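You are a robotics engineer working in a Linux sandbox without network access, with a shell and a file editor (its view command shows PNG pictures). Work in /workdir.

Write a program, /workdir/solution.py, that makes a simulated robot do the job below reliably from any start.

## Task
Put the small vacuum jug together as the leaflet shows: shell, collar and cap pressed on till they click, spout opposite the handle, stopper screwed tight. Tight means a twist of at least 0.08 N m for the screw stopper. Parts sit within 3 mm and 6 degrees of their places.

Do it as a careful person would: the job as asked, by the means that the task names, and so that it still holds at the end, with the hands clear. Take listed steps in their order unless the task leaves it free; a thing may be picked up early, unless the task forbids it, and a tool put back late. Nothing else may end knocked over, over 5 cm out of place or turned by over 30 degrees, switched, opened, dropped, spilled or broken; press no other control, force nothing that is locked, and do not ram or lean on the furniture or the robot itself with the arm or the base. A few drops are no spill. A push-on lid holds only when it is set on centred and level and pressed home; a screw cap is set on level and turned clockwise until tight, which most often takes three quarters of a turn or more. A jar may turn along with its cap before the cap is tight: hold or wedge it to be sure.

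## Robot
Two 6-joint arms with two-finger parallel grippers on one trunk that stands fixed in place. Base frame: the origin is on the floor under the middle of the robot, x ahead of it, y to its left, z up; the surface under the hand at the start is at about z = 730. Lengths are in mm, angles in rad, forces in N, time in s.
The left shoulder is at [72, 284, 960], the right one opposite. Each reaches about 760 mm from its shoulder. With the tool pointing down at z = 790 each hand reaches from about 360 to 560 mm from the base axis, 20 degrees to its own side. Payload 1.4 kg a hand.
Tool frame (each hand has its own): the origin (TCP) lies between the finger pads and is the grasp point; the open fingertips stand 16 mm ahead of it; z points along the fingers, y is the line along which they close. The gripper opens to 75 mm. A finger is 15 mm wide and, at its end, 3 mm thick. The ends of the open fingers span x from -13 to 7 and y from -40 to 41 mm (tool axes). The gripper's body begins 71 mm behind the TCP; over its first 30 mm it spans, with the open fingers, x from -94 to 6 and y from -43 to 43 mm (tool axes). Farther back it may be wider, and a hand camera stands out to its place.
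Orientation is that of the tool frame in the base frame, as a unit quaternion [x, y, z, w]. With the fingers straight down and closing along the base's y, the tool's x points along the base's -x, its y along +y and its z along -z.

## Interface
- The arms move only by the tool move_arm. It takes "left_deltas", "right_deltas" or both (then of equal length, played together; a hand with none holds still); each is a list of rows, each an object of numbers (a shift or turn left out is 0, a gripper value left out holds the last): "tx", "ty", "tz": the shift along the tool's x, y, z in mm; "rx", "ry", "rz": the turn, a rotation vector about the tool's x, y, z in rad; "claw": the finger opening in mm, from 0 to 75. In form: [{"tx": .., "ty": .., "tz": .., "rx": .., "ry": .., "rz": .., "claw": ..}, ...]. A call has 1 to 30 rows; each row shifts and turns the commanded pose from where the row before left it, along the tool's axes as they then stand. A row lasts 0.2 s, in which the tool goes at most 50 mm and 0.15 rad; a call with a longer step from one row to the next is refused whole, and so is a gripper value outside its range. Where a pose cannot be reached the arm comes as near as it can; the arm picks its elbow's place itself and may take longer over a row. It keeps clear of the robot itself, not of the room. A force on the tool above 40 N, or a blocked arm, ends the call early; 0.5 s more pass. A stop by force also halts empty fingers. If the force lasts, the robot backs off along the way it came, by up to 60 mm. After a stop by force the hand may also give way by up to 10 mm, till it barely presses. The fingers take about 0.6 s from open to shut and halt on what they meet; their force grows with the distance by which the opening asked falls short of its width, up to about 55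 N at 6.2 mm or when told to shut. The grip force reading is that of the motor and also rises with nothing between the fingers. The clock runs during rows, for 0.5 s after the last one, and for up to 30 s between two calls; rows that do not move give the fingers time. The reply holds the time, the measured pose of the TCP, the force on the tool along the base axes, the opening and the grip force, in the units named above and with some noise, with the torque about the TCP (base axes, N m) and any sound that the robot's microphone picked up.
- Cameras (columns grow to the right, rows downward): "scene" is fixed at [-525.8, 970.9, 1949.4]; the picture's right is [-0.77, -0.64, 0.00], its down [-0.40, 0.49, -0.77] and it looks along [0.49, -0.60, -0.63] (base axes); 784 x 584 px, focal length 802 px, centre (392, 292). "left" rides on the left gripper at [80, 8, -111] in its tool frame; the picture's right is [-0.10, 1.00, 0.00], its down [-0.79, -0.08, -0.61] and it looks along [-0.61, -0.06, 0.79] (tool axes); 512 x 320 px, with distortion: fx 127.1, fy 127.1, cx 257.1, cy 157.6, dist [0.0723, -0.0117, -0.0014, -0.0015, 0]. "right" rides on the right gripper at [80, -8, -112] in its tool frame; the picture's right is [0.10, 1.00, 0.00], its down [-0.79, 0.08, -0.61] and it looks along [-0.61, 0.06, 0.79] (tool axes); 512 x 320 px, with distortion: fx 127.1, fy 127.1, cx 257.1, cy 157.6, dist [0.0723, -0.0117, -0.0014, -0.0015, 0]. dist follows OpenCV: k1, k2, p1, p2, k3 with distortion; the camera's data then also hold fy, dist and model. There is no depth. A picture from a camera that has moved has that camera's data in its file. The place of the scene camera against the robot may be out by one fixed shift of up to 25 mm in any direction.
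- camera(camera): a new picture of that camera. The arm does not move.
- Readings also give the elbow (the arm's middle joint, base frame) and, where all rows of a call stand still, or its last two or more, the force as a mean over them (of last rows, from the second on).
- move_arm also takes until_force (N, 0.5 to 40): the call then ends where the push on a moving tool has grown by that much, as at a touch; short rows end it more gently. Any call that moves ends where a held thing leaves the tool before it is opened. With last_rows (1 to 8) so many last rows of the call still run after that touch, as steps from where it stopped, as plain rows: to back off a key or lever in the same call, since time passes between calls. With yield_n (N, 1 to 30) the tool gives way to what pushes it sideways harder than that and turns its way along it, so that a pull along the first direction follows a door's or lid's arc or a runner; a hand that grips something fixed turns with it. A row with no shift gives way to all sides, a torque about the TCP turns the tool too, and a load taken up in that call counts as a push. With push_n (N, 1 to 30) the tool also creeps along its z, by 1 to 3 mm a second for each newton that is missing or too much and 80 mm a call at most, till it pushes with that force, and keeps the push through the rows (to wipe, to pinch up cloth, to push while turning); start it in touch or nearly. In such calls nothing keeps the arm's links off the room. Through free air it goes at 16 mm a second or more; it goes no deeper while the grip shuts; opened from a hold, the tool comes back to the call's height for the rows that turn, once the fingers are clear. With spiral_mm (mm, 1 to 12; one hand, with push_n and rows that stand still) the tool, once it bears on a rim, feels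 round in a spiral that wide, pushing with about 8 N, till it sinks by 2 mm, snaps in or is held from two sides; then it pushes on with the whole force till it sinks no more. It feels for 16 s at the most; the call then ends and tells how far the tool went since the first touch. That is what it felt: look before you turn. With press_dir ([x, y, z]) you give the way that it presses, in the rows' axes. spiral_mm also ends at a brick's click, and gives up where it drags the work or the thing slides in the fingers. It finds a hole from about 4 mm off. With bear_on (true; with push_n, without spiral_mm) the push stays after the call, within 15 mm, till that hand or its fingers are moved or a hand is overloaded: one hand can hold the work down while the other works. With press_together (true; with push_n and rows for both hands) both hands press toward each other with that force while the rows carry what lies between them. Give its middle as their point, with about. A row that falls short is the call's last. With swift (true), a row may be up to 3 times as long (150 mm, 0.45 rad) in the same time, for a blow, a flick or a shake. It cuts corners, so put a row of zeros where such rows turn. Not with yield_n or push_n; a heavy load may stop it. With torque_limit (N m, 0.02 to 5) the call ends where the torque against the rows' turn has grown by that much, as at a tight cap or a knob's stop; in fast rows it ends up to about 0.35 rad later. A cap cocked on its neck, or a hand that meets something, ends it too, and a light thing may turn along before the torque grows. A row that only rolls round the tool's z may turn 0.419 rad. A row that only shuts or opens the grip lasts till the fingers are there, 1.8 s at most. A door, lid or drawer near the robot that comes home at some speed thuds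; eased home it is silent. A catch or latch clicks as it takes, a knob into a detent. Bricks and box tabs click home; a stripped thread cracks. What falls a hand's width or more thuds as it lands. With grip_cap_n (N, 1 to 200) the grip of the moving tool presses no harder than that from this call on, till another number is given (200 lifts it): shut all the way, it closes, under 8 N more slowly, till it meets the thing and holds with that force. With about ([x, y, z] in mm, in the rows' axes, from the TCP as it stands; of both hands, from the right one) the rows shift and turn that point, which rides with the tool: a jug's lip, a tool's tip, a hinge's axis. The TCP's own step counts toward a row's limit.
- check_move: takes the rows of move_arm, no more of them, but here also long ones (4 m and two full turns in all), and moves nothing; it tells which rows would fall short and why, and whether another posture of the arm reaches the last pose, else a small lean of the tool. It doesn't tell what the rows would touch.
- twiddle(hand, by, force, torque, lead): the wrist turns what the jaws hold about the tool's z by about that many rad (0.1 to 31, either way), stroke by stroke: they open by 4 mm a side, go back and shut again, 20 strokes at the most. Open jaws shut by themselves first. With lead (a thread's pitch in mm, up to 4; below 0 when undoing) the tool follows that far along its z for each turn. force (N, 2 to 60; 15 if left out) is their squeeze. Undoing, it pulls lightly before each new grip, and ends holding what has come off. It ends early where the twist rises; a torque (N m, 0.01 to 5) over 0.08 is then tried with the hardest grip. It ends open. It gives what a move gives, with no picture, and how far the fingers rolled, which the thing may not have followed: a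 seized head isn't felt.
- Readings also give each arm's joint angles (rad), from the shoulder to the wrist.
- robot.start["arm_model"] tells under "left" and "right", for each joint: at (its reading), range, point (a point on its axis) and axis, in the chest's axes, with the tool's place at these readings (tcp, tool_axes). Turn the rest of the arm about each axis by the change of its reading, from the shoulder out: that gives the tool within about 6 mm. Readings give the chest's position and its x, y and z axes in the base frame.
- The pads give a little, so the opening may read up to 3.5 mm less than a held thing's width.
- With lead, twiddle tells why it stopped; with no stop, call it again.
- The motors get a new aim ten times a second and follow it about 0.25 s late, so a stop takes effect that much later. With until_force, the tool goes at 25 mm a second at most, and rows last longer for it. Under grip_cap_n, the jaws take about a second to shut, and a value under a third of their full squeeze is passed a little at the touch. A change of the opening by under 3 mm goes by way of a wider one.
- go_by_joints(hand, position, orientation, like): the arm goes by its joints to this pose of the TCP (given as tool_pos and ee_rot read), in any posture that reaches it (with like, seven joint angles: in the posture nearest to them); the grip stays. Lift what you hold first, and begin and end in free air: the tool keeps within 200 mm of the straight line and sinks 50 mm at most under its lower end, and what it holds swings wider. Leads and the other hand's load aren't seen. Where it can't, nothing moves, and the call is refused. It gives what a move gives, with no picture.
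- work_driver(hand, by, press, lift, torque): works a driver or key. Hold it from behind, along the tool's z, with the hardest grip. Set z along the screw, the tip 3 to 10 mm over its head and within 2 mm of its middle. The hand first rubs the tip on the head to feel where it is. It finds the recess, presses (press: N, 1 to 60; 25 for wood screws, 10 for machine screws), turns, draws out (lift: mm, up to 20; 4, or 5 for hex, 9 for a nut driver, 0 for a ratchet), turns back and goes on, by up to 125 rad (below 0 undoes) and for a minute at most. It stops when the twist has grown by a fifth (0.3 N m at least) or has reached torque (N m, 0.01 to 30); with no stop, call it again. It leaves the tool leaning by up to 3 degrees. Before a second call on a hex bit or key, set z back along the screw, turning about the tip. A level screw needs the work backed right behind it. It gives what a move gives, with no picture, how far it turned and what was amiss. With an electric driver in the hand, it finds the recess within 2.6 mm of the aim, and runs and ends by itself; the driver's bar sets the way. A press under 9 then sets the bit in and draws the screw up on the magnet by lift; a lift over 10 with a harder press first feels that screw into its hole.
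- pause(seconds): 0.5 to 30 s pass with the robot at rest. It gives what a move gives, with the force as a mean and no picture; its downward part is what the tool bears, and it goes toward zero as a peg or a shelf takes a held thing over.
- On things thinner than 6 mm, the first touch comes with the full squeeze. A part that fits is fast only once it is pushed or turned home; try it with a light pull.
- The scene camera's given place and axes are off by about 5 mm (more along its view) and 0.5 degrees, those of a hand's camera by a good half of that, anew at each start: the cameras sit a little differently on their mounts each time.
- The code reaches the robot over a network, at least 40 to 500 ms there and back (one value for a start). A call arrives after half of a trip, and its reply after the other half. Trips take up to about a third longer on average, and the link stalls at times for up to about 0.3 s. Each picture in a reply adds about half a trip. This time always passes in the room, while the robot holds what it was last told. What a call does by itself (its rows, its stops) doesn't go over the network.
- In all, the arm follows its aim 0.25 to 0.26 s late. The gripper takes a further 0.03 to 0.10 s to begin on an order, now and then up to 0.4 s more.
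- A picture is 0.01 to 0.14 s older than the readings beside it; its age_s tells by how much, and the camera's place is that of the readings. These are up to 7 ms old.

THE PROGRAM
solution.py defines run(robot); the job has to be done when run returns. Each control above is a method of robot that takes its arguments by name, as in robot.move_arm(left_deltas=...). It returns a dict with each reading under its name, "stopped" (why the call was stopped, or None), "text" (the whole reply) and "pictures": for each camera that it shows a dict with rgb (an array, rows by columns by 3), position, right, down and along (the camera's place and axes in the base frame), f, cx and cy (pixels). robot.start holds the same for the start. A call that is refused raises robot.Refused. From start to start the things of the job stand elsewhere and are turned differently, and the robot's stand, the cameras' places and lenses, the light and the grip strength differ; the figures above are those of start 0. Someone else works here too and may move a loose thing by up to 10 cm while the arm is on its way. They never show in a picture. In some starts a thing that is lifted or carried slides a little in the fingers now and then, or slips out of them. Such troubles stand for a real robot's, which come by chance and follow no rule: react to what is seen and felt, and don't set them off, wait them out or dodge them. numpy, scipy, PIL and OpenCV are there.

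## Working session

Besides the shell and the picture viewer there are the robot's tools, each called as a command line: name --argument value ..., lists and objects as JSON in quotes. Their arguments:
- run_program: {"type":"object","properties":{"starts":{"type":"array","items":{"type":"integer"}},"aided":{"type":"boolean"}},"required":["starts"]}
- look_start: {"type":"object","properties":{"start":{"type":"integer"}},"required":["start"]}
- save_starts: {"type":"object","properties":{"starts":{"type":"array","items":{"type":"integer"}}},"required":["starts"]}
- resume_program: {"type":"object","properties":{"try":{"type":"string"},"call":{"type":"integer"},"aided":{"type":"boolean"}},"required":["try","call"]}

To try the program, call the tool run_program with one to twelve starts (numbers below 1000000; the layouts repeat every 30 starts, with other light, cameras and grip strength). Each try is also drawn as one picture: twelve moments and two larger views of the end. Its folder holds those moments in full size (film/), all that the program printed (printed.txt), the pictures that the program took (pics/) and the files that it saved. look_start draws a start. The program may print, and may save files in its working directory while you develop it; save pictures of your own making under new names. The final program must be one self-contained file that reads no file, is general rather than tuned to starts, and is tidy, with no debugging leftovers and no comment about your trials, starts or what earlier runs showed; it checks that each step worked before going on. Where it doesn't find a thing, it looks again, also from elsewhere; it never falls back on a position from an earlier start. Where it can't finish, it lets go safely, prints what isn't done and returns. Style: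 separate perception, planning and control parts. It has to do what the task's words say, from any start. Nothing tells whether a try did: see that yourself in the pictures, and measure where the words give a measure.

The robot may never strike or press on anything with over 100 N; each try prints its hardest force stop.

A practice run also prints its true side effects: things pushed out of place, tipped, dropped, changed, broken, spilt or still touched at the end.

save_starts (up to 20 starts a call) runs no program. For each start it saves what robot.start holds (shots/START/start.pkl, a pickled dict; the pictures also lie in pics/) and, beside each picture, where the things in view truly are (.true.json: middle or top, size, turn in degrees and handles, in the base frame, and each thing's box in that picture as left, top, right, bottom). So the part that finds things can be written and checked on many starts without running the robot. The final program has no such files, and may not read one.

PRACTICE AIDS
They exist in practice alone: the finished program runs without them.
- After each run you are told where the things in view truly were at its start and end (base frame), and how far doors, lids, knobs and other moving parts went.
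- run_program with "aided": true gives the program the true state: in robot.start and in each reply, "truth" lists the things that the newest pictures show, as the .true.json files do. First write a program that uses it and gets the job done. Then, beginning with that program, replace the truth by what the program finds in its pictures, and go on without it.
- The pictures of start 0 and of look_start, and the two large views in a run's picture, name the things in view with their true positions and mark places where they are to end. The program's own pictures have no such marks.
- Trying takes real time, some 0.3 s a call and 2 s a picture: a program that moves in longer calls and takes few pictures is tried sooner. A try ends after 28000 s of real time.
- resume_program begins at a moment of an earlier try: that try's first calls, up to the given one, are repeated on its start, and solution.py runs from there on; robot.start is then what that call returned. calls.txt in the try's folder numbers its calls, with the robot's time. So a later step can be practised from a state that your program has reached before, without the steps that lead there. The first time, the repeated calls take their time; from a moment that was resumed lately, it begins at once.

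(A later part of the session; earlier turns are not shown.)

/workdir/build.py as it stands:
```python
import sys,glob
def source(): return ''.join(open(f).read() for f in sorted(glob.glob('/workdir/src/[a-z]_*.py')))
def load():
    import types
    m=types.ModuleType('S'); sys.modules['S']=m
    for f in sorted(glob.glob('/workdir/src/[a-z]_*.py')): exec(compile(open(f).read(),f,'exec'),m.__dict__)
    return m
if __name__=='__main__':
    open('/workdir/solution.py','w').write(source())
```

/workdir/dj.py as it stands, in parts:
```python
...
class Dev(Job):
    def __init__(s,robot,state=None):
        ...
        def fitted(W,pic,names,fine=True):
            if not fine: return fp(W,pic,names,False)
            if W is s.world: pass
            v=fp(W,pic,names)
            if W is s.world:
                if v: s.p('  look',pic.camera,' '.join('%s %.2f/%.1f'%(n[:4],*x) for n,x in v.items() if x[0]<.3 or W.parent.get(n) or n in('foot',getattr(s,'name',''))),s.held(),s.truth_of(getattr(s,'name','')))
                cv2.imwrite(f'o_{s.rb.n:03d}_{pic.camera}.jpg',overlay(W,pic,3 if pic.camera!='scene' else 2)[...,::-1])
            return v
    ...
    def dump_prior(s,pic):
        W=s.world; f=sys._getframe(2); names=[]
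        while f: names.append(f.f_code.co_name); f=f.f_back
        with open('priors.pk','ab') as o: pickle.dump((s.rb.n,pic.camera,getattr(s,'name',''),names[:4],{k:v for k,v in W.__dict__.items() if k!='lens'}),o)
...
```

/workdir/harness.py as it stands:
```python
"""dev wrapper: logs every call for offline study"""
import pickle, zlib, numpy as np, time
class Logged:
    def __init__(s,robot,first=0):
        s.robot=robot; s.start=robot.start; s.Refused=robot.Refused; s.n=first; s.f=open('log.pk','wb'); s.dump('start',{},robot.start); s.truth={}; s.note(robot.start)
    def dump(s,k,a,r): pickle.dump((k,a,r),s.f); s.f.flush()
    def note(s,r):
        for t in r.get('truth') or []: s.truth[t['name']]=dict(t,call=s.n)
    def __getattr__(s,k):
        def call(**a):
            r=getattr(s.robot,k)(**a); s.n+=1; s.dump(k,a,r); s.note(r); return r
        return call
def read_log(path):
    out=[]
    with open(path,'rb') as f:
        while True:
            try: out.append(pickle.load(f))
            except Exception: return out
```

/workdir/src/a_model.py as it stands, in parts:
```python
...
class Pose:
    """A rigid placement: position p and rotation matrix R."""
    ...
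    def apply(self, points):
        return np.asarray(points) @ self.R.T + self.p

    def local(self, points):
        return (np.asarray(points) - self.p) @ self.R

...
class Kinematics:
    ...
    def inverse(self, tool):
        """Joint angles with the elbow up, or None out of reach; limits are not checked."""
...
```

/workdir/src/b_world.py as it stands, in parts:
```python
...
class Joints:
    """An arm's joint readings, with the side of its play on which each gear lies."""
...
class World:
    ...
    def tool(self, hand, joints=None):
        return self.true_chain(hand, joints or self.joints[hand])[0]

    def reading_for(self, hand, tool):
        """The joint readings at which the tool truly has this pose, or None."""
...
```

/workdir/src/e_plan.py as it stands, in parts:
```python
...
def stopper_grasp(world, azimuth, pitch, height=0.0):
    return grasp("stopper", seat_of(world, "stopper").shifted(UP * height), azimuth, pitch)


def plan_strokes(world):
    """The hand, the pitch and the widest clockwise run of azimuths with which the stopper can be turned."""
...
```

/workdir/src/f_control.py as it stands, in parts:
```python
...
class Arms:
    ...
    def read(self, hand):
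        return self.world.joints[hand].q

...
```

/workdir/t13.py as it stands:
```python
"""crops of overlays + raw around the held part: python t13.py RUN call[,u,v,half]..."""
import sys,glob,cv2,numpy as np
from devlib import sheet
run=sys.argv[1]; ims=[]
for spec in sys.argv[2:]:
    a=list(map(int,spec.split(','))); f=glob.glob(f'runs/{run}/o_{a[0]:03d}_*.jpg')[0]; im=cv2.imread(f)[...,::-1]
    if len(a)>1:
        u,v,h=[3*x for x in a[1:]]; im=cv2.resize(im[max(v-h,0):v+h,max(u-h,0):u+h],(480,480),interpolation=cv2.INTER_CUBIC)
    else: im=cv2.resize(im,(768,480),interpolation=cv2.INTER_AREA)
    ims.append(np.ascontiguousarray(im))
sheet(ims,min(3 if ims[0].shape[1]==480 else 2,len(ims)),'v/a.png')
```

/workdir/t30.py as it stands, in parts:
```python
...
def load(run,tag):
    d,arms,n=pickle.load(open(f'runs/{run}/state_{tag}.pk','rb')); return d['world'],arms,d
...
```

```bash
cd /workdir; rm -f v/a.png; python t13.py 044_start149 349 350 371 372 2>&1 | tail -3; cat src/a_model.py | sed -n '130,400p'
```

```text
    say how well that rim shows where it is the part's edge, and where it lies within the part.
    A lug is a bent tube through points (x, z, radius); a spout also has the corners of its beak.
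    """

    def __init__(self, colour, profile, tube=(), beak=()):
        corners = np.array(profile, float)
        self.colour, self.profile, self.weights = colour, corners[:, :2], corners[:, 2:]
        self.radius, self.height = self.profile.max(0)
        self.steps = np.roll(self.profile, -1, 0) - self.profile
        self.normals = unit(np.stack([self.steps[:, 1], -self.steps[:, 0]], 1))
        self.tube = np.array(tube, float).reshape(-1, 3)
        self.beak = np.array([(x, side * y, z) for x, y, z in beak for side in (-1, 1)], float)
        outer = self.profile[:np.argmax(self.profile[:, 1]) + 1]
        outer = outer[outer[:, 0] > 0]
        self.outer = np.vstack([[0, 0], outer, [0, self.height]])
        self.cover = np.vstack([[0, -1], outer + [1.5, 0], [0, self.height + 1]])
        self.cover[1, 1] -= 1
        self.cover[-2, 1] += 1
        self.bound = np.hypot(max([self.radius] + list(self.tube[:, 0] + self.tube[:, 2])), self.height / 2)
        self.lug_balls = np.zeros((0, 4))
        for a, b in zip(self.tube, self.tube[1:]):
            x, z, r = np.linspace(a, b, 2 + int(np.linalg.norm(b - a) / 5)).T
            self.lug_balls = np.vstack([self.lug_balls, np.stack([x, 0 * x, z, r], 1)])

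    def body_outline(self, eye, spacing):
        """Visible outline as seen from `eye`: points, tangents, outward directions, weights, ids."""
        rho, toward = np.hypot(eye[0], eye[1]), heading(eye)
        found = []
        for k, (r, z) in enumerate(self.profile):
            (nr, nz), step = self.normals[k], self.steps[k]
            if self.weights[k].any():
                a = toward + np.linspace(0, 2 * np.pi, max(12, int(2 * np.pi * r / spacing)), endpoint=False)
                radial = np.stack([np.cos(a), np.sin(a), 0 * a], 1)
                out = unit(self.normals[k - 1] + self.normals[k])
                faces = [n[0] * (rho * np.cos(a - toward) - r) + n[1] * (eye[2] - z) > 0
                         for n in (self.normals[k - 1], self.normals[k])]
                edge_on = faces[0] != faces[1]
                found.append((r * radial + z * UP, np.cross(UP, radial), out[0] * radial + out[1] * UP,
                              np.where(edge_on, *self.weights[k]), np.where(edge_on, RIM, CREASE) + k))
            cosine = (nr * r + nz * (z - eye[2])) / (nr * rho) if nr > 0.2 and rho > 1 else 2
            count = int(np.linalg.norm(step) / spacing)
            if abs(cosine) < 1 and count > 2:
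                along = self.profile[k] + step * ((np.arange(count) + 0.5) / count)[:, None]
                for a in toward + np.array([-1, 1]) * np.arccos(cosine):
                    plane = np.array([[np.cos(a), np.sin(a), 0], UP])
                    found.append((along @ plane, np.tile(unit(step) @ plane, (count, 1)),
                                  np.tile(self.normals[k] @ plane, (count, 1)),
                                  np.full(count, 0.9), np.full(count, FLANK + k)))
        points, _, outward, weights, _ = columns = [np.concatenate(f) for f in zip(*found)]
        seen = ((weights > 0) & ~crosses(self.profile, points + 0.3 * outward, eye)
                & ~behind_balls(self.lug_balls + [0, 0, 0, 2], points + 25 * unit(points - eye), eye))
        return [column[seen] for column in columns]

    def lug_outline(self, eye, spacing):
        """The same for the handle or the spout, where it stands out from the body."""
        edges = []
        if len(self.beak):
            middle = self.beak.mean(0)
            across = np.linalg.svd((middle - eye)[None])[2][1:]
            ring = self.beak[ConvexHull(unit(self.beak - eye) @ across.T).vertices]
            for a, b in zip(ring, np.roll(ring, -1, 0)):
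                out = unit(np.cross(b - a, a - eye))
                edges.append((a, b, out * np.sign(out @ (a - middle))))
        else:
            spine = self.tube[:, [0, 0, 1]] * [1, 0, 1]
            for a, b, r in zip(spine, spine[1:], self.tube[:, 2]):
                out = unit(np.cross(b - a, a - eye))
                edges += [(a + side * r * out, b + side * r * out, side * out) for side in (-1, 1)]
        found = []
        for a, b, out in edges:
            count = 1 + int(np.linalg.norm(np.cross(b - a, unit(a - eye))) / spacing)
            found.append((a + (b - a) * ((np.arange(count) + 0.5) / count)[:, None], np.tile(unit(b - a), (count, 1)),
                          np.tile(out, (count, 1)), np.full(count, 0.7), np.full(count, LUG)))
        columns = [np.concatenate(f) for f in zip(*found)]
        behind = 200 if self.colour == "black" else 0
        seen = ~crosses(self.cover, columns[0] + behind * unit(columns[0] - eye), eye)
        return [column[seen] for column in columns]

    def skin(self, eye):
        """Points over the visible surface, with their normals and weights by how well the eye sees them."""
        found = []
        for corner, step, normal in zip(self.profile, self.steps, self.normals):
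            rings = 1 + int(np.linalg.norm(step) / (0.25 * self.bound))
            for r, z in corner + step * ((np.arange(rings) + 0.5) / rings)[:, None]:
                a = heading(eye) + np.linspace(0, 2 * np.pi, 4 + 2 * int(r / 4), endpoint=False)
                radial = np.stack([np.cos(a), np.sin(a), 0 * a], 1)
                found.append((r * radial + z * UP, normal[0] * radial + normal[1] * UP,
                              np.full(len(a), np.linalg.norm(step) / rings / len(a))))
        points, normals, weights = (np.concatenate(f) for f in zip(*found))
        weights = weights * (normals * unit(eye - points)).sum(1)
        seen = weights > 0
        seen[seen] = ~crosses(self.profile, (points + 0.3 * normals)[seen], eye)
        return points[seen], normals[seen], weights[seen]

    def hides(self, points, eye):
        return crosses(self.cover, points, eye) | behind_balls(self.lug_balls + [0, 0, 0, 2], points, eye)

    def distance(self, points):
        """Distance of points from the filled shape, negative inside."""
        rz = np.stack([np.hypot(points[:, 0], points[:, 1]), points[:, 2]], 1)
        a, d = self.outer[:-1], np.diff(self.outer, axis=0)
        s = np.clip(((rz[:, None] - a) * d).sum(2) / (d * d).sum(1), 0, 1)
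        gap = np.linalg.norm(rz[:, None] - a - s[..., None] * d, axis=2).min(1)
        inside = rz[:, 0] < np.interp(rz[:, 1], self.outer[1:-1, 1], self.outer[1:-1, 0], 0, 0)
        gap = np.where(inside, -gap, gap)
        if len(self.lug_balls):
            reach = np.linalg.norm(points[:, None] - self.lug_balls[:, :3], axis=2) - self.lug_balls[:, 3]
            gap = np.minimum(gap, reach.min(1))
        return gap

    def balls(self):
        """Small balls (x, y, z, radius) over the shape's outside."""
        a = np.linspace(0, 2 * np.pi, 10, endpoint=False)
        rings = [np.stack([(r - 3) * np.cos(a), (r - 3) * np.sin(a), 0 * a + np.clip(z, 3, self.height - 3),
                           0 * a + 3], 1) for r, z in self.outer[1:-1]]
        return np.vstack(rings + [self.lug_balls[::2]])


def behind_balls(balls, points, eye):
    """Whether any ball (x, y, z, radius) lies between a point and the eye."""
    if not len(balls) or not len(points):
        return np.zeros(len(points), bool)
    ray, centres = points - eye, balls[:, :3] - eye
    length = np.linalg.norm(ray, axis=1)[:, None]
    along = ray @ centres.T / length
    miss = (centres ** 2).sum(1) - along ** 2
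    return ((miss < balls[:, 3] ** 2) & (along > 0) & (along < length)).any(1)


SHAPES = {
    "foot": Shape("black", [
        (0, 0, 0, 0), (54, 0, 1, 1), (54, 12, 1, 0.5), (49, 12, 0, 0), (49, 19, 0, 0), (47.6, 22.8, 0.7, 0),
        (46, 23, 0.4, 0.7), (46, 12, 0, 0), (31, 12, 0, 0), (31, 19, 0.2, 0), (28, 19, 0.1, 0.2),
        (28, 12, 0, 0), (0, 12, 0, 0)]),
    "buffer": Shape("red", [
        (20.6, 0, 0.5, 0), (27, 0.3, 1, 0.8), (27, 15.6, 1, 0.4), (20.6, 16, 0.6, 0.8)]),
    "liner": Shape("metal", [
        (0, 0, 0, 0), (19, 0, 0.5, 0), (19, 10, 0, 0), (32, 13, 0, 0), (40, 22, 0.8, 0), (40, 90.4, 0.8, 0),
        (21.2, 118.3, 0.3, 0.2), (21, 150, 0.9, 0.4), (17.3, 150, 0.7, 0.8), (17.3, 100, 0, 0), (0, 100, 0, 0)]),
    "shell": Shape("metal", [
        (50.5, 0, 0, 0), (53.5, 0, 1, 0.7), (47.8, 96.4, 0.9, 0), (28, 131, 0, 0), (29.6, 131.5, 0.6, 0.3),
        (29.6, 133.5, 0.8, 0.4), (25.8, 134, 0, 0), (25.8, 148, 0.9, 0.5), (22.5, 148, 0.9, 0.6),
        (22.5, 130, 0.2, 0), (45, 96, 0, 0)],
        [(53, 96, 6), (80, 94, 6), (91, 84, 6), (91, 45, 6), (82, 34, 6), (56, 32, 6)]),
    "seal": Shape("white", [
        (22, 0, 0.4, 0), (25.4, 0, 0.7, 0.8), (25.5, 10, 1, 1), (17, 10, 1, 1), (17.2, 6, 0.7, 0), (22, 6, 0, 0)]),
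    "collar": Shape("black", [
        (27, 0, 0, 0), (29.5, 0, 1, 0.6), (29.6, 41, 1, 0.6), (22.5, 41, 0.4, 0.6), (22.5, 29, 0, 0),
        (17.3, 29, 0.5, 0.5), (17.3, 20, 0, 0), (27, 20, 0, 0)],
        [(29, 32, 8), (43, 38, 3)], [(27.5, 10.5, 41), (46, 3, 40.3), (29, 5, 19)]),
    "infuser": Shape("metal", [
        (0, 0, 0, 0), (15.7, 0, 0.8, 0.3), (15.8, 54, 0, 0), (20.4, 54, 0.7, 0.4), (20.5, 56, 0.7, 0.6),
        (16, 56, 0, 0), (16, 80, 0.7, 0.2), (13.3, 80, 0.9, 0.8), (13.3, 2, 0, 0), (0, 2, 0, 0)]),
    "stopper": Shape("black", [
        (0, 0, 0, 0), (21, 0, 0.7, 0.2), (21, 8, 0, 0), (27, 8, 0.9, 0.9), (27, 25.5, 0.8, 0),
        (25.8, 27, 1, 0.4), (0, 27, 0, 0)]),
    "cap": Shape("metal", [
        (0, 0, 0, 0), (30, 0, 0.8, 0.6), (30, 10.8, 1, 0.8), (20, 15, 0.7, 0.4), (0, 15, 0, 0)]),
}


class Part(NamedTuple):
    """How a part is held and where it belongs."""

    width: float        # between the fingers
    tip: float          # height of the fingertips above its bottom
    weight: float       # N
    on: str = None      # the part that bears it
    seat: float = 0     # height of its bottom above that part's bottom
    gates: tuple = ()   # narrow places on the way down: (its own height, other part, that part's height)
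    clicks: bool = False
    aside: float = 0    # how far from its axis it is held


PARTS = {
    "foot": Part(3, 14.5, 0.6, aside=47.5),
    "buffer": Part(54, 7.5, 0.15, "foot", 12, ((0, "foot", 19),)),
    "liner": Part(42, 126, 1.5, "buffer", 4, ((0, "buffer", 16),)),
    "shell": Part(52, 138.5, 2.0, "foot", 12, ((130, "liner", 150), (0, "foot", 23)), True),
    "seal": Part(51, 2.5, 0.1, "liner", 144, ((0, "liner", 150),)),
    "collar": Part(59, 22, 0.3, "shell", 134, ((0, "seal", 10), (0, "shell", 148)), True),
    "infuser": Part(32, 69, 0.2, "collar", -25, ((0, "collar", 29),)),
    "stopper": Part(54, 13, 0.3, "collar", 33, ((0, "infuser", 80),)),
    "cap": Part(60, 2.5, 0.2, "stopper", 17.2, ((0, "stopper", 27),), True),
}


class Kinematics:
    """Forward and inverse kinematics of one arm, from the robot's own description."""

    JOINTS = [0, 1, 3, 4, 5, 6]

    def __init__(self, model, chest):
        self.at = np.array(model["at"])[self.JOINTS]
        self.limits = np.array(model["range"])[self.JOINTS]
        self.points = np.array(model["point"])[self.JOINTS] + chest
        self.axes = unit(np.array(model["axis"])[self.JOINTS])
        self.tool = Pose(np.array(model["tcp"]) + chest, nearest_rotation(np.array(model["tool_axes"]).T))
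        self.square = np.array([0, 0, 1, 1, 1, 0]) * np.pi / 2
        tool, points, axes = self.chain(self.square)
        wrist = points[5] + axes[5] * ((points[4] - points[5]) @ axes[5])
        self.base, self.wrist, self.square_turn = points[0], tool.local(wrist), tool.R
        self.signs = np.round(axes[range(6), [2, 1, 1, 1, 0, 2]])
        self.links = [complex(v[2], v[0]) for v in np.diff(np.vstack([points[:4], wrist]), axis=0)]
        straight = self.square[2] + np.angle(self.links[1] / self.links[2])
        self.limits[2, 0] = straight + 5 * DEG

    def chain(self, q):
        """The tool's pose, and a point on each joint's axis with that axis."""
        turns = Rotation.from_rotvec(self.axes * (q - self.at)[:, None]).as_matrix()
        R, p, points, axes = np.eye(3), np.zeros(3), [], []
        for point, axis, turn in zip(self.points, self.axes, turns):
            points.append(R @ point + p)
            axes.append(R @ axis)
            R = R @ turn
            p = points[-1] - R @ point
        return Pose(p, R) @ self.tool, np.array(points), np.array(axes)

    def forward(self, q):
        return self.chain(q)[0]

    def inverse(self, tool):
        """Joint angles with the elbow up, or None out of reach; limits are not checked."""
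        w = tool.apply(self.wrist) - self.base
        swing = heading(w)
        m = rot(-swing * UP) @ tool.R @ self.square_turn.T
        pitch, lean, spin = np.arctan2(m[0, 2], m[2, 2]), -np.arcsin(np.clip(m[1, 2], -1, 1)), np.arctan2(m[1, 0], m[1, 1])
        target = complex(w[2], np.hypot(w[0], w[1])) - self.links[0] - self.links[3] * np.exp(1j * pitch)
        a, b, d = abs(self.links[1]), abs(self.links[2]), abs(target)
        if not abs(a - b) < d < a + b:
            return None
        upper = np.angle(target) - np.arccos((a * a + d * d - b * b) / (2 * a * d))
        shoulder = upper - np.angle(self.links[1])
        fore = np.angle((target - a * np.exp(1j * upper)) / self.links[2])
        return self.square + self.signs * np.array([swing, shoulder, fore - shoulder, wrap(pitch - fore), lean, spin])

    def slack(self, q):
        """How far the nearest joint is from its end."""
        return min((q - self.limits[:, 0]).min(), (self.limits[:, 1] - q).min())


def row_of_balls(a, b, count):
    return np.linspace(np.array(a, float), np.array(b, float), count)


def gripper_balls(gap):
    """Balls (x, y, z, radius) in the tool frame that fill the gripper; the fingers come first."""
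    finger = np.vstack([row_of_balls((4, 2, 13, 3), (2, 5, -20, 5), 7), row_of_balls((-6, 2, 13, 3), (-28, 5, -15, 5), 7),
                        row_of_balls((-4, 8, -15, 8), (-8, 17, -58, 15), 4), row_of_balls((-36, 7, -28, 7), (-88, 8, -62, 8), 6),
                        row_of_balls((-24, 12, -35, 12), (-45, 16, -58, 14), 3)]) + [0, gap / 2, 0, 0]
    body = [(x, y, -84, 20) for x in (-12, -44, -76) for y in (-30, 0, 30)]
    return np.vstack([finger, finger * [1, -1, 1, 1], body, row_of_balls((-44, 0, -115, 34), (-44, 0, -175, 36), 3),
                      row_of_balls((0, 0, -125, 12), (55, 0, -122, 12), 4), [(86, 0, -118, 24)]])


def link_balls(points):
    """Balls along the upper arm, the forearm and the wrist, from the points on the joints' axes."""
    ends = [np.append(points[i], r) for i, r in ((1, 50), (2, 50), (3, 42), (4, 42))]
    return np.vstack([row_of_balls(a, b, n) for a, b, n in zip(ends, ends[1:], (5, 6, 2))])


FINGER_BALLS, LINK_BALLS = 54, 13


def placed(pose, balls):
    return np.column_stack([pose.apply(balls[:, :3]), balls[:, 3]])
```

View /workdir/v/a.png

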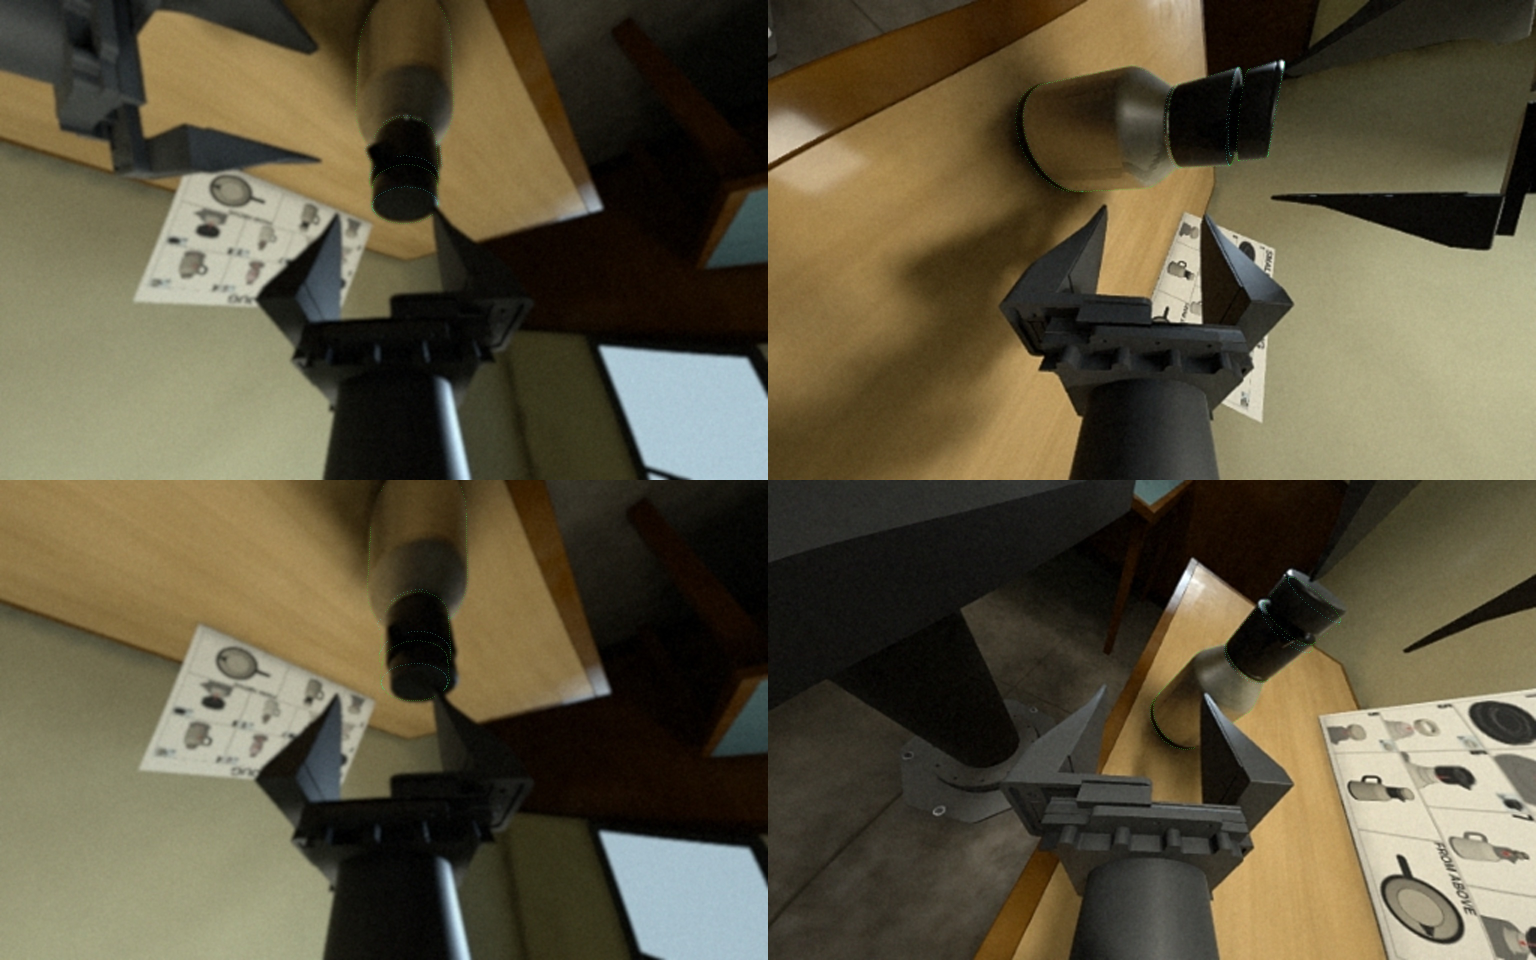

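```bash
cd /workdir; cat t30.py; cat > t40.py <<'EOF'
import sys,pickle
from dv import *
from S import *
from harness import read_log
from t30 import load
run='044_start149'
j=load(run,'t356'); W=j.world if hasattr(j,'world') else j
L=read_log(f'runs/{run}/log.pk')
hand,pitch,az=plan_strokes(W); print(hand,pitch/DEG,az/DEG)
g=stopper_grasp(W,az[0],pitch,8)
qg=W.reading_for(hand,g); print('goal',qg/DEG)
for n in range(344,357):
    k,a,r=L[n]
    if k!='move_arm': continue
    q=W.kin[hand].inverse(Pose(r[hand+'_tool_pos'],Rotation.from_quat(r[hand+'_ee_rot']).as_matrix()))
    T=W.tool(hand,Joints(q)); print(n,np.round(g.local(T.apply(PINCH))-PINCH,1),np.round((q-qg)/DEG,1), r[hand+'_ft_force'])
EOF
python t40.py
```

```text
from dv import *
from S import *
import sys
def load(run,tag):
    d,arms,n=pickle.load(open(f'runs/{run}/state_{tag}.pk','rb')); return d['world'],arms,d
if __name__=='__main__':
  for run,tag,name,hand,az,p in (('040_start111','t165','seal','left',59,0),('040_start106','t256','stopper','right',60,27),('040_start106','t316','stopper','left',-105,10)):
    W,arms,d=load(run,tag); R=Room(W,hand); q=reachable(W,hand,grasp(name,W.pose(name),az*DEG,p*DEG))
    print(run,'q',q/DEG,'now',W.joints[hand].q/DEG,'root',W.root(name),R.clearance(W.joints[hand].q))
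    for h in (0,10,20,30,45,60,100): print(h,R.raised(q,h)/DEG,'%.1f %.1f'%(R.clearance(R.raised(q,h)),R.clearance(R.raised(q,h),[name])))
    print(W.kin[hand].limits.T/DEG)Traceback (most recent call last):
  File "/workdir/t40.py", line 9, in <module>
    hand,pitch,az=plan_strokes(W); print(hand,pitch/DEG,az/DEG)
                  ~~~~~~~~~~~~^^^
  File "/workdir/src/e_plan.py", line 396, in plan_strokes
    seat, best = seat_of(world, "stopper"), (np.inf, None)
                 ~~~~~~~^^^^^^^^^^^^^^^^^^
  File "/workdir/src/e_plan.py", line 275, in seat_of
    below = world.pose(PARTS[name].on)
            ^^^^^^^^^^
AttributeError: 'tuple' object has no attribute 'pose'
```

```bash
cd /workdir; sed -i "s/^j=load.*/W,A,d=load(run,'t356'); print('load',A['load']['left']\/DEG)/" t40.py; python t40.py
```

```text
load [-0.26  2.5   2.5  -0.22 -2.42  0.6 ]
left 27.0 [  44.64   34.64   24.64   14.64    4.64   -5.36  -15.36  -25.36  -35.36  -45.36  -55.36  -65.36  -75.36  -85.36  -95.36 -105.36 -115.36]
goal [ 41.53  41.74  54.39  81.15 118.38  89.01]
344 [-57.2  42.1  52.3] [-32.2 -24.8  58.4 -65.3 -59.1 -31.8] [-0.2, 1.0, 1.9]
345 [-56.8  42.2  52.2] [-32.1 -24.9  58.5 -65.3 -58.9 -31.8] [-1.1, 0.3, 0.9]
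346 [-20.1 -37.3 -37.5] [  0.1   4.4 -17.1   4.1  -0.3  -0.2] [-7.2, 7.1, -5.2]
347 [-22.3 -37.5 -39.5] [ -0.    4.7 -18.2   4.8  -0.2  -0.2] [-6.0, 5.1, -3.5]
348 [ -6.3 -14.1 -14.5] [ 0.2 -1.3 -1.3 -2.2 -0.1  0.2] [5.9, -6.2, 6.9]
351 [ -7.5 -13.1 -13.5] [ 0.2 -1.4 -0.8 -2.3  0.5  0.3] [1.6, -1.9, 4.8]
352 [ -8.2   5.1 -10.4] [ 0.1 -1.7  0.1  0.9  1.2 -0.8] [-0.1, -0.1, 9.4]
353 [-7.1  1.7 -8.9] [ 0.1 -1.4 -0.1  0.3  0.9 -0.6] [-2.7, 2.3, 8.7]
354 [-6.8 -1.7 -9. ] [ 0.1 -1.3 -0.2 -0.4  0.8 -0.4] [-0.2, -1.4, 13.9]
355 [-6.8 -4.  -8.9] [ 0.  -1.3 -0.2 -0.9  0.6 -0.2] [2.1, -4.3, 16.4]
356 [-6.2  4.7 -8.3] [-0.  -1.7  0.7  0.4  0.6  0.1] [0.9, -0.9, 14.3]
```

```bash
cd /workdir; cat replay.py; cat exf.py; cat stub.py; cat build.py; cat dv.py | head -60; diff -r src runs/044_start146/src && echo same; for s in 126 133 134 136 138 141 142 143 146 149; do grep -m1 "DONE stopper" runs/044_start$s/out.txt | tr '\n' ' '; done
```

```text
"""exact offline replay of a run with the current src: python replay.py RUN [calls to save]; output in rp/RUN"""
import sys,os,shutil
sys.path.insert(0,'/workdir')
from harness import read_log
run=sys.argv[1]; L=read_log(f'/workdir/runs/{run}/log.pk')
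class Fake:
    log=True; Refused=RuntimeError; start=L[0][2]; n=0
    def __getattr__(s,k):
        def call(**a):
            s.n+=1
            if s.n>=len(L) or L[s.n][0]!=k or L[s.n][1]!=a: print(run,'diverged at',s.n,'of',len(L)); os._exit(0)
            return L[s.n][2]
        return call
d=f'/workdir/rp/{run}'; shutil.rmtree(d,ignore_errors=True); os.makedirs(d); os.chdir(d)
import dj; dj.SAVE_AT+=list(map(int,sys.argv[2:])); dj.cv2.imwrite=lambda *a:0; dj.overlay=lambda *a:dj.np.zeros((1,1,3))
g={}; exec(open(f'/workdir/runs/{run}/solution.py').read(),g); g['run'](Fake()); os.remove('log.pk'); print(run,'ok')
from dj import *
def shake(j,name,hand):
    W,A=j.world,j.arms
    q=A.read(hand); R=Room(W,hand)
    A.follow(hand,[R.raised(q,25)],30); A.follow(hand,[q],30); A.follow(hand,[R.raised(q,25)],30); A.follow(hand,[q],30)
    j.check_hold(name,hand)
def cycle(j,name,hand,pitch,how=None):
    W,A=j.world,j.arms; here=W.pose(name); az=heading(here.p-W.kin[hand].base); j.name=name
    j.p('#TRY',name,pitch,how)
    try:
        if how: how(j,name,hand,az,pitch*DEG)
        else: j.take(name,Move(hand,az,pitch*DEG,here))
        shake(j,name,hand); j.p('#HELD',j.tr(name))
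        j.put_down(name,hand,here)
    except Trouble as e:
        j.p('#FAIL',e,j.tr(name)); j.recover(name)
def touch(j,name,hand,az,pitch,force=30,rim=0):
    W,A=j.world,j.arms
    def at(lift=0.): 
        t=grasp(name,W.pose(name),az,pitch); return t.shifted(UP*lift+rim*t.R[:,1])
    q=A.posture(hand,at()); A.fingers(hand,20 if rim else 75); j.go(hand,Room(W,hand).raised(q,40),[q]); W.loosen(name,[2,2,0,0,0,0]); j.confirm(name,hand)
    A.line(hand,at(14)); A.settle(hand,at(10),rounds=1); j.confirm(name,hand); A.settle(hand,at(2),within=1.2)
    for k in range(3): A.dip(hand,3); j.p('#dip tip at %.1f'%(14+W.tool(hand).apply(PINCH)[2]-at().apply(PINCH)[2]))
    A.relax(hand); A.fingers(hand,0,force); j.p('#shut tip at %.1f gap %.1f'%(14+W.tool(hand).apply(PINCH)[2]-at().apply(PINCH)[2],W.gaps[hand]))
    W.put(name,hand,W.pose(name),[1,1,1,DEG,DEG,DEG]); A.weight[hand]=.6
    A.follow(hand,[Room(W,hand).raised(A.read(hand),28)],6); j.check_hold(name,hand)
def rim(j,*a):
    old=PARTS['foot']; PARTS['foot']=old._replace(width=3)
    touch(j,*a,rim=47.5)
def light(j,*a): touch(j,*a,force=10)
def exp(j):
    j.find(pictures=7); W=j.world; j.save('found')
    if W.pose('foot').p[0]<630:
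        for p in (53,59,65,59,65): cycle(j,'stopper','right',p)
    else:
        for how,p in ((None,49),(touch,49),(light,49),(touch,49),(None,49),(rim,49),(rim,49)): cycle(j,'foot','right',p,how)
import sys; sys.path.insert(0,'/workdir')
from dj import *
def run(robot): guarded(robot,whole)
import sys,glob
def source(): return ''.join(open(f).read() for f in sorted(glob.glob('/workdir/src/[a-z]_*.py')))
def load():
    import types
    m=types.ModuleType('S'); sys.modules['S']=m
    for f in sorted(glob.glob('/workdir/src/[a-z]_*.py')): exec(compile(open(f).read(),f,'exec'),m.__dict__)
    return m
if __name__=='__main__':
    open('/workdir/solution.py','w').write(source())
import build, numpy as np, cv2, pickle
S=build.load()
from devlib import sheet, load_start
from geo import NAMES, truth_pos
np.set_printoptions(suppress=True,linewidth=200,precision=2)
def truth_table(things):
    out={}
    for t in things:
        if t['name'] in NAMES:
            n=NAMES[t['name']]; out[n]=(truth_pos(t),np.radians(t['yaw'])+(np.pi if n=='shell' else 0),t['tilt'])
    return out
def read_pose(r,h): return S.Pose(r[h+'_tool_pos'],S.Rotation.from_quat(r[h+'_ee_rot']).as_matrix())
def overlay(W,pic,scale=2,balls=False,names=None,crop=None):
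    im=cv2.resize(pic.rgb,None,fx=scale,fy=scale,interpolation=cv2.INTER_CUBIC)
    for o in S.outlines(W,pic,names if names is not None else list(W.parent)):
        for (u,v),w in zip((o.pixels+.5)*scale-.5,o.weights):
            cv2.circle(im,(int(round(u)),int(round(v))),0 if scale<4 else 1,(0,255,0) if w>.7 else (0,255,255),-1)
    if balls:
        cam=pic.frame[0]; h,w=pic.rgb.shape[:2]
        u,v=np.meshgrid(np.arange(w),np.arange(h)); px=np.stack([u,v],-1).reshape(-1,1,2).astype('f4')
        K=np.array([[pic.focal[0],0,pic.centre[0]],[0,pic.focal[1],pic.centre[1]],[0,0,1]])
        xy=cv2.undistortPoints(px,K,pic.dist).reshape(-1,2); P=cam.apply(np.c_[xy,np.ones(len(xy))]*3000)
        m=np.concatenate([S.behind_balls(pic.arms,p,cam.p) for p in np.array_split(P,20)]).reshape(h,w)
        m=cv2.resize(m.astype('u1'),None,fx=scale,fy=scale,interpolation=cv2.INTER_NEAREST)
        cv2.drawContours(im,cv2.findContours(m,cv2.RETR_LIST,cv2.CHAIN_APPROX_NONE)[0],-1,(255,0,255),1)
    if crop is not None: im=im[crop[1]*scale:crop[3]*scale,crop[0]*scale:crop[2]*scale]
    return im
def side_view(W,pic,name,pose=None,px=4,draw=True,span=None):
    """picture warped onto the vertical plane through the part's axis that faces the camera"""
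    S.outlines(W,pic,[]); cam=pic.frame[0]; P=pose or pic.poses[name]; sh=S.SHAPES[name]; eye=P.local(cam.p)
    a=S.unit(eye*[1,1,0]); r=np.cross(S.UP,a); w,z0,z1=span or (sh.radius+8,-12,sh.height+14)
    x=np.arange(-w,w,1/px); z=np.arange(z1,z0,-1/px)
    X=P.apply(x[None,:,None]*r+z[:,None,None]*S.UP)
    im=cv2.remap(pic.rgb,pic.project(cam.local(X)).astype('f4'),None,cv2.INTER_CUBIC)
    im=(255*np.clip(im/max(np.percentile(im,99),60),0,1)**.8).astype('u1')
    if draw:
        pts=sh.body_outline(eye,3)[0]; t=(eye@a)/((eye-pts)@a); Q=eye+(pts-eye)*t[:,None]
        for u,v in zip((Q@r+w)*px,(z1-Q[:,2])*px): cv2.circle(im,(int(round(u)),int(round(v))),0,(0,255,0),-1)
    for zz in range(int(z0/10)*10,int(z1),10): cv2.putText(im,str(zz),(0,int((z1-zz)*px)+4),0,.3,(255,0,0))
    return im,np.degrees(np.arctan2(eye[2]-sh.height/2,np.hypot(*eye[:2]))),np.linalg.norm(eye-S.UP*sh.height/2)
def replay(run,cb=None):
    from harness import read_log
    L=read_log(f'/workdir/runs/{run}/log.pk') if not run.startswith('006') else pickle.load(open(f'/workdir/runs/{run}/log.pkl','rb'))
    W=S.World(L[0][2]); pics=[]; seen={}
    for i,(k,a,r) in enumerate(L):
        for n,(p,y,t) in truth_table(r.get('truth') or []).items():
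            if t: W.forget(n)
            elif n not in W.parent or np.linalg.norm(p-seen[n])>4: W.put_on_table(n,p[:2],2); seen[n]=p
        if 'left_tool_pos' in r and i:
            for h in S.HANDS: W.note_tool(h,read_pose(r,h)); W.gaps[h]=r[h+'_finger_gap']
        for c,d in (r.get('pictures') or {}).items():
            pic=W.stamp(S.Picture(c,d)); v=S.fit_picture(W,pic,list(W.parent)); S.outlines(W,pic,[])
            pics.append((i,pic,v,{n:pic.frame[0].inv()@p for n,p in pic.poses.items()}))
            if cb: cb(W,i,pic,v)
    return W,pics
[323] DONE stopper [285] DONE stopper [294] DONE stopper [297] DONE stopper [419] DONE stopper [266] DONE stopper [341] DONE stopper [317] DONE stopper [308] DONE stopper [343] DONE stopper diff: runs/044_start146/src: No such file or directory
```

```bash
cd /workdir; cat src/c_fit.py
```

```text
def edge_maps(picture, bins=8):
    """For each direction of an edge's normal, how clearly (0 to 1) each pixel shows such an edge."""
    gx, gy = (cv2.Sobel(picture.smooth, cv2.CV_32F, *order) / 8 for order in ((1, 0), (0, 1)))
    xx, xy, yy = (gx * gx).sum(2), (gx * gy).sum(2), (gy * gy).sum(2)
    angles = np.arange(bins) * np.pi / bins
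    across = np.sqrt(np.maximum([c * c * xx + 2 * c * s * xy + s * s * yy
                                 for c, s in zip(np.cos(angles), np.sin(angles))], 0))
    clear = np.maximum(across - 1.5 * np.roll(across, bins // 2, 0), 0)
    return (clear / (clear + 6 + 0.5 * cv2.blur(np.sqrt(xx + yy), (5, 5)))).astype(np.float32) * 1.5


TINTS = {  # by colour: a measure of linear light that is higher on such a part than round it
    "red": lambda light: (light[..., 0] - light[..., 1]) / (np.abs(light[..., 0] + light[..., 1]) + 0.006),
    "black": lambda light: -light[..., 0] - 0.5 * light[..., 1],
    "white": lambda light: light[..., 2],
}


def hidden(picture, points, own=None):
    """Which world points the arms, or parts other than `own`, hide from the camera."""
    eye = picture.frame[0].p
    mask = behind_balls(picture.arms, points, eye)
    for name, pose in picture.poses.items():
        if name != own:
            shape = SHAPES[name]
            bound = np.append(pose.apply([0, 0, shape.height / 2]), shape.bound + 3)
            near = ~mask & behind_balls(bound[None], points + 200 * unit(points - eye), eye)
            if near.any():
                mask[near] = shape.hides(pose.local(points[near]), pose.local(eye))
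    return mask


class Outline:
    """The outline that a part should have in a picture, and how the filter's errors move it."""

    def __init__(self, picture, name, pose, G=0, body=True, lug=False):
        camera, G_camera = picture.frame
        self.name, self.picture, self.pose = name, picture, pose
        self.G = G - carry_twist(pose.p - camera.p) @ G_camera
        shape, eye = SHAPES[name], pose.local(camera.p)
        self.scale = picture.focal[0] / np.linalg.norm(eye - UP * shape.height / 2)
        pieces = [shape.body_outline] * body + [shape.lug_outline] * lug
        points, tangents, outward, weights, ids = (
            np.concatenate(f) for f in zip(*(piece(eye, max(1.5, 1.5 / self.scale)) for piece in pieces)))
        points = pose.apply(points)
        keep = picture.shows(camera.local(points))
        keep[keep] = ~hidden(picture, points[keep], name)
        self.share = weights[keep].sum() / max(weights.sum(), 1e-6)
        self.points, self.weights, self.ids = points[keep], weights[keep], ids[keep]
        self.pixels = picture.project(camera.local(self.points))
        flow = picture.project(camera.local(self.points[:, None] + 0.1 * np.eye(3))) - self.pixels[:, None]
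        flow = np.concatenate([flow, np.cross((self.points - pose.p)[:, :, None], flow, axis=1)], 1) / 0.1
        along, out = (np.einsum("nk,nkp->np", v[keep] @ pose.R.T, flow[:, :3]) for v in (tangents, outward))
        normals = unit(along[:, ::-1] * [1, -1])
        self.normals = normals * np.where((normals * out).sum(1) < 0, -1, 1)[:, None]
        self.rows = np.einsum("nkp,np->nk", flow, self.normals)
        self.drift = flow.sum(0).T / max(len(flow), 1)

    @property
    def usable(self):
        return len(self.points) >= 14 and self.share > 0.12

    def likeness(self, shifts):
        """How well the picture's edges bear the outline out (0 to 1), for each shift in pixels."""
        maps = self.picture.edges
        few = slice(None, None, 1 + len(self.points) // 200)
        bins = np.round(np.arctan2(*self.normals[few].T[::-1]) / np.pi * len(maps)).astype(int) % len(maps)
        at = np.clip(np.round(self.pixels[few] + shifts[:, None]).astype(int), 0, self.picture.size - 1)
        return maps[bins, at[..., 1], at[..., 0]] @ self.weights[few] / self.weights[few].sum()

    def matches(self, reach, count=4):
        """The best few (likeness, shift) within so many pixels."""
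        steps = np.arange(-reach, reach + 1)
        shifts = np.stack(np.meshgrid(steps, steps), -1).reshape(-1, 2)
        score = self.likeness(shifts).reshape(len(steps), -1).astype(np.float32)
        peaks = np.flatnonzero(score >= cv2.dilate(score, np.ones((5, 5))))
        return [(score.flat[i], shifts[i]) for i in peaks[np.argsort(-score.flat[peaks])[:count]]]

    def darkness(self):
        """For each point, how much darker (-1 to 1) it is just inside the outline than just outside."""
        inside, outside = self.picture.light_at(self.pixels[:, None] + [[-1.3], [1.3]] * self.normals[:, None])[..., 0].T
        return (outside - inside) / (np.abs(outside) + np.abs(inside) + 0.02)

    def room(self):
        """How far inward and outward an edge can lie before it belongs to a neighbouring line."""
        apart = self.pixels - self.pixels[:, None]
        across = (apart * self.normals[:, None]).sum(2)
        rival = (((apart ** 2).sum(2) - across ** 2 < 1.2) & (self.ids != self.ids[:, None])
                 & (self.weights > 0.35) & (np.abs(self.normals @ self.normals.T) > 0.8))
        return [side * np.maximum(0.5 * np.where(rival & (side * across > 0.7), side * across, 99).min(1, keepdims=True), 0.6)
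                for side in (-1, 1)]

    def offsets(self, reach):
        """Distance from each outline point to the edge in the picture, and that edge's clearness."""
        steps = np.arange(-reach - 1, reach + 1.01, 0.5)
        strip = self.picture.light_at(self.pixels[:, None] + steps[:, None] * self.normals[:, None])
        gain = 116 * np.maximum(strip.mean(1, keepdims=True), 0.004) ** -0.545
        rise = (strip[:, 2:] - strip[:, :-2]) * gain
        slope = np.linalg.norm(rise, axis=2)
        colour, edge = SHAPES[self.name].colour, self.ids < CREASE
        if colour in TINTS:
            tint = np.pad(TINTS[colour](strip), ((0, 0), (1, 1)), "edge")
            slope[edge] *= np.where(tint[edge, 4:] < tint[edge, :-4], 1, 0.3)
        left, middle, right, steps = slope[:, :-2], slope[:, 1:-1], slope[:, 2:], steps[2:-2]
        score = np.where((middle >= left) & (middle > right), middle * np.exp(-0.8 * (steps / reach) ** 2), 0)
        score[(steps < self.room[0]) | (steps > self.room[1])] = 0
        best = np.arange(len(score)), score.argmax(1)
        offset = steps[best[1]] + 0.25 * (left - right)[best] / np.minimum((left - 2 * middle + right)[best], -1e-6)
        grey = 255 * np.maximum(strip.mean((1, 2)), 0) ** 0.455
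        return np.where(score[best] > 0, offset, 0), np.clip((middle[best] - 2.2) / (2.5 + 0.1 * grey), 0, 1) * (score[best] > 0)

    def evidence(self, reach):
        """Information and pull on the part's twist against the camera, from the edges near by."""
        offset, clear = self.offsets(reach)
        rims = self.ids[:, None] == np.unique(self.ids)
        A = np.hstack([self.rows, self.normals, np.ones((len(offset), 1)), rims])
        slack = np.diag(1 / np.r_[[30] * 3, [0.3] * 3, 0.12, 0.12, 0.25, [0.2] * rims.shape[1]] ** 2)
        residual = offset
        for width in (reach, reach / 3, reach / 4):
            w = self.weights * clear / (1 + (residual / width) ** 2) ** 2 / 0.6 ** 2
            H, pull = (A.T * w) @ A, (A.T * w) @ offset
            residual = offset - A @ np.linalg.solve(H + slack + np.diag(np.r_[[1] * 3, [1e3] * 3, np.zeros(len(H) - 6)]), pull)
        self.support = np.average(clear * (np.abs(offset) < 1), weights=self.weights)
        mixed = H[:6, 6:] @ np.linalg.inv((H + slack)[6:, 6:])
        H, pull = H[:6, :6] - mixed @ H[6:, :6], pull[:6] - mixed @ pull[6:]
        soften = np.linalg.inv(np.eye(6) + H * np.array([0.1] * 3 + [0.15 * DEG] * 2 + [0.8 * DEG]) ** 2)
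        return soften @ H, soften @ pull


def stage(world, picture):
    """Notes in the picture where the filter now has its camera, the parts and the arms."""
    picture.frame = world.camera_frame(picture)
    picture.poses = {name: world.frame(name, picture.joints)[0] for name in world.parent}
    picture.arms = np.vstack([world.arm_balls(hand, picture.joints[hand], picture.gaps[hand],
                                              seen_from_hand=hand == picture.camera) for hand in HANDS])


def outlines(world, picture, names):
    """The usable outlines of the named parts, at the filter's present state."""
    stage(world, picture)
    found = [Outline(picture, name, *world.frame(name, picture.joints), lug=world.lug_found(name)) for name in names]
    return [outline for outline in found if outline.usable]


def agreeing_shifts(world, shown):
    """Pairs outlines with matches in the picture so that all of them fit the filter's errors."""
    A = np.vstack([o.drift @ o.G for o in shown])
    S = A @ world.P @ A.T
    S += np.diag(0.7 ** 2 + 0.03 ** 2 * np.diag(S))
    beam = [(0.0, [], np.zeros(0))]
    for k, outline in enumerate(shown):
        here = [2 * k, 2 * k + 1]
        reach = int(min(3.5 * np.sqrt(S[here, here].max()) + 1, 45))
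        worth = min(len(outline.points), 120) / 3
        options, grown = outline.matches(reach), list(beam)
        for score, used, shifts in beam:
            gain = np.linalg.solve(S[np.ix_(used, used)], S[np.ix_(used, here)]).T if used else np.zeros((2, 0))
            spread = S[np.ix_(here, here)] - gain @ S[np.ix_(used, here)]
            for likeness, shift in options:
                miss = shift - gain @ shifts
                cost = miss @ np.linalg.solve(spread, miss) / 2 + np.log(np.linalg.det(spread)) / 2
                grown.append((score + worth * (likeness - LEAST_LIKENESS) - cost, used + here, np.r_[shifts, shift]))
        beam = sorted(grown, key=lambda b: -b[0])[:40]
    _, used, shifts = beam[0]
    return {shown[i // 2].name: shift for i, shift in zip(used[::2], shifts.reshape(-1, 2))}


LEAST_LIKENESS = 0.2


def fit_picture(world, picture, names, fine=True):
    """Updates the filter with a picture. Gives, for each part in view, how well it was borne out.

    The outlines are first matched as wholes; only the fine fit goes on to their single edges.
    """
    shown = outlines(world, picture, names)
    verdict = {outline.name: (0.0, outline.share) for outline in shown}
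    reaches = [None, None] + [3, 2, 1.5, 1.5] * fine

    def evidence(turn):
        nonlocal shown
        if turn:
            shown = outlines(world, picture, list(verdict) if turn == 1 else [o.name for o in shown])
        information, pull = np.zeros_like(world.P), np.zeros(len(world.x))
        if reaches[turn] is None and shown:
            shifts = agreeing_shifts(world, shown)
            shown = [outline for outline in shown if outline.name in shifts]
        for outline in shown:
            if reaches[turn] is None:
                H, b = outline.drift.T @ outline.drift, outline.drift.T @ shifts[outline.name]
            else:
                H, b = outline.evidence(reaches[turn])
                verdict[outline.name] = outline.support, outline.share
            information += outline.G.T @ H @ outline.G
            pull += outline.G.T @ b
        return information, pull

    world.update(evidence, len(reaches))
    for outline in shown:
        if outline.name in world.votes and verdict[outline.name][0] > 0.25:
            world.vote(outline.name, lug_votes(outline))
    return verdict


def lug_votes(outline):
    """For each turn of a part about its axis, how well the picture bears out its handle or spout."""
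    votes = np.zeros(len(LUG_TURNS))
    for k, turn in enumerate(LUG_TURNS):
        lug = Outline(outline.picture, outline.name, outline.pose @ Pose(R=rot(UP * turn)), body=False, lug=True)
        if len(lug.points):
            votes[k] = (lug.darkness() - 0.12).sum()
    return votes
```

```bash
cd /workdir; cp -r src src_044; python - <<'EOF'
s=open('dj.py').read()
s=s.replace("            if W is s.world: pass\n","            if W is s.world and getattr(s,'name','') in os.environ.get('PRI','').split(): s.dump_prior(pic)\n")
open('dj.py','w').write(s)
EOF
cat pri.py
export OMP_NUM_THREADS=1 OPENBLAS_NUM_THREADS=1 PRI="collar infuser"
for s in 126 133 134 136 138 141 142 143 146 149; do c=$(grep -m1 "DONE stopper" runs/044_start$s/out.txt | tr -d '[]' | cut -d' ' -f1); echo "044_start$s $((c-2)) $c"; done > jobs.txt; time (cat jobs.txt | xargs -P2 -L1 timeout 500 python replay.py)
```

```text
"""priors + pictures of logged looks"""
from dv import *
from harness import read_log
import os
def looks(run):
    d=f'/workdir/rp/{run}' if os.path.exists(f'/workdir/rp/{run}/priors.pk') else f'/workdir/runs/{run}'
    L=read_log(f'/workdir/runs/{run}/log.pk'); first=True
    for n,cam,name,where,state in read_log(d+'/priors.pk'):
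        if n>=len(L) or cam not in (L[n][2].get('pictures') or {}): continue
        yield n,cam,name,where,state,L[n][2]
def world(state):
    W=S.World.__new__(S.World); W.__dict__.update(pickle.loads(pickle.dumps(state))); return W
def picture(W,cam,reply):
    p=S.Picture(cam,reply['pictures'][cam]); p.joints,p.gaps=dict(W.joints),dict(W.gaps); return p
044_start133 ok
Trouble with the buffer: the hand does not get to the buffer
044_start126 ok
044_start134 ok
Trouble with the shell: the shell is not where it should be
044_start136 ok
044_start141 ok
Trouble with the infuser: stopped in row 7 (right hand): the held thing left the tool; the commanded pose is now the measured one
044_start138 ok
044_start142 ok
044_start143 ok
044_start146 ok
Still running in the background as job /tmp/bash_jobs.1000/ed401ddefe74 (pid 10438).
```

```bash
cd /workdir; rm -f v/a.png; python t13.py 044_start138 254 258 259 274 275 279 2>&1 | tail -3
```

```text
(no output)
```

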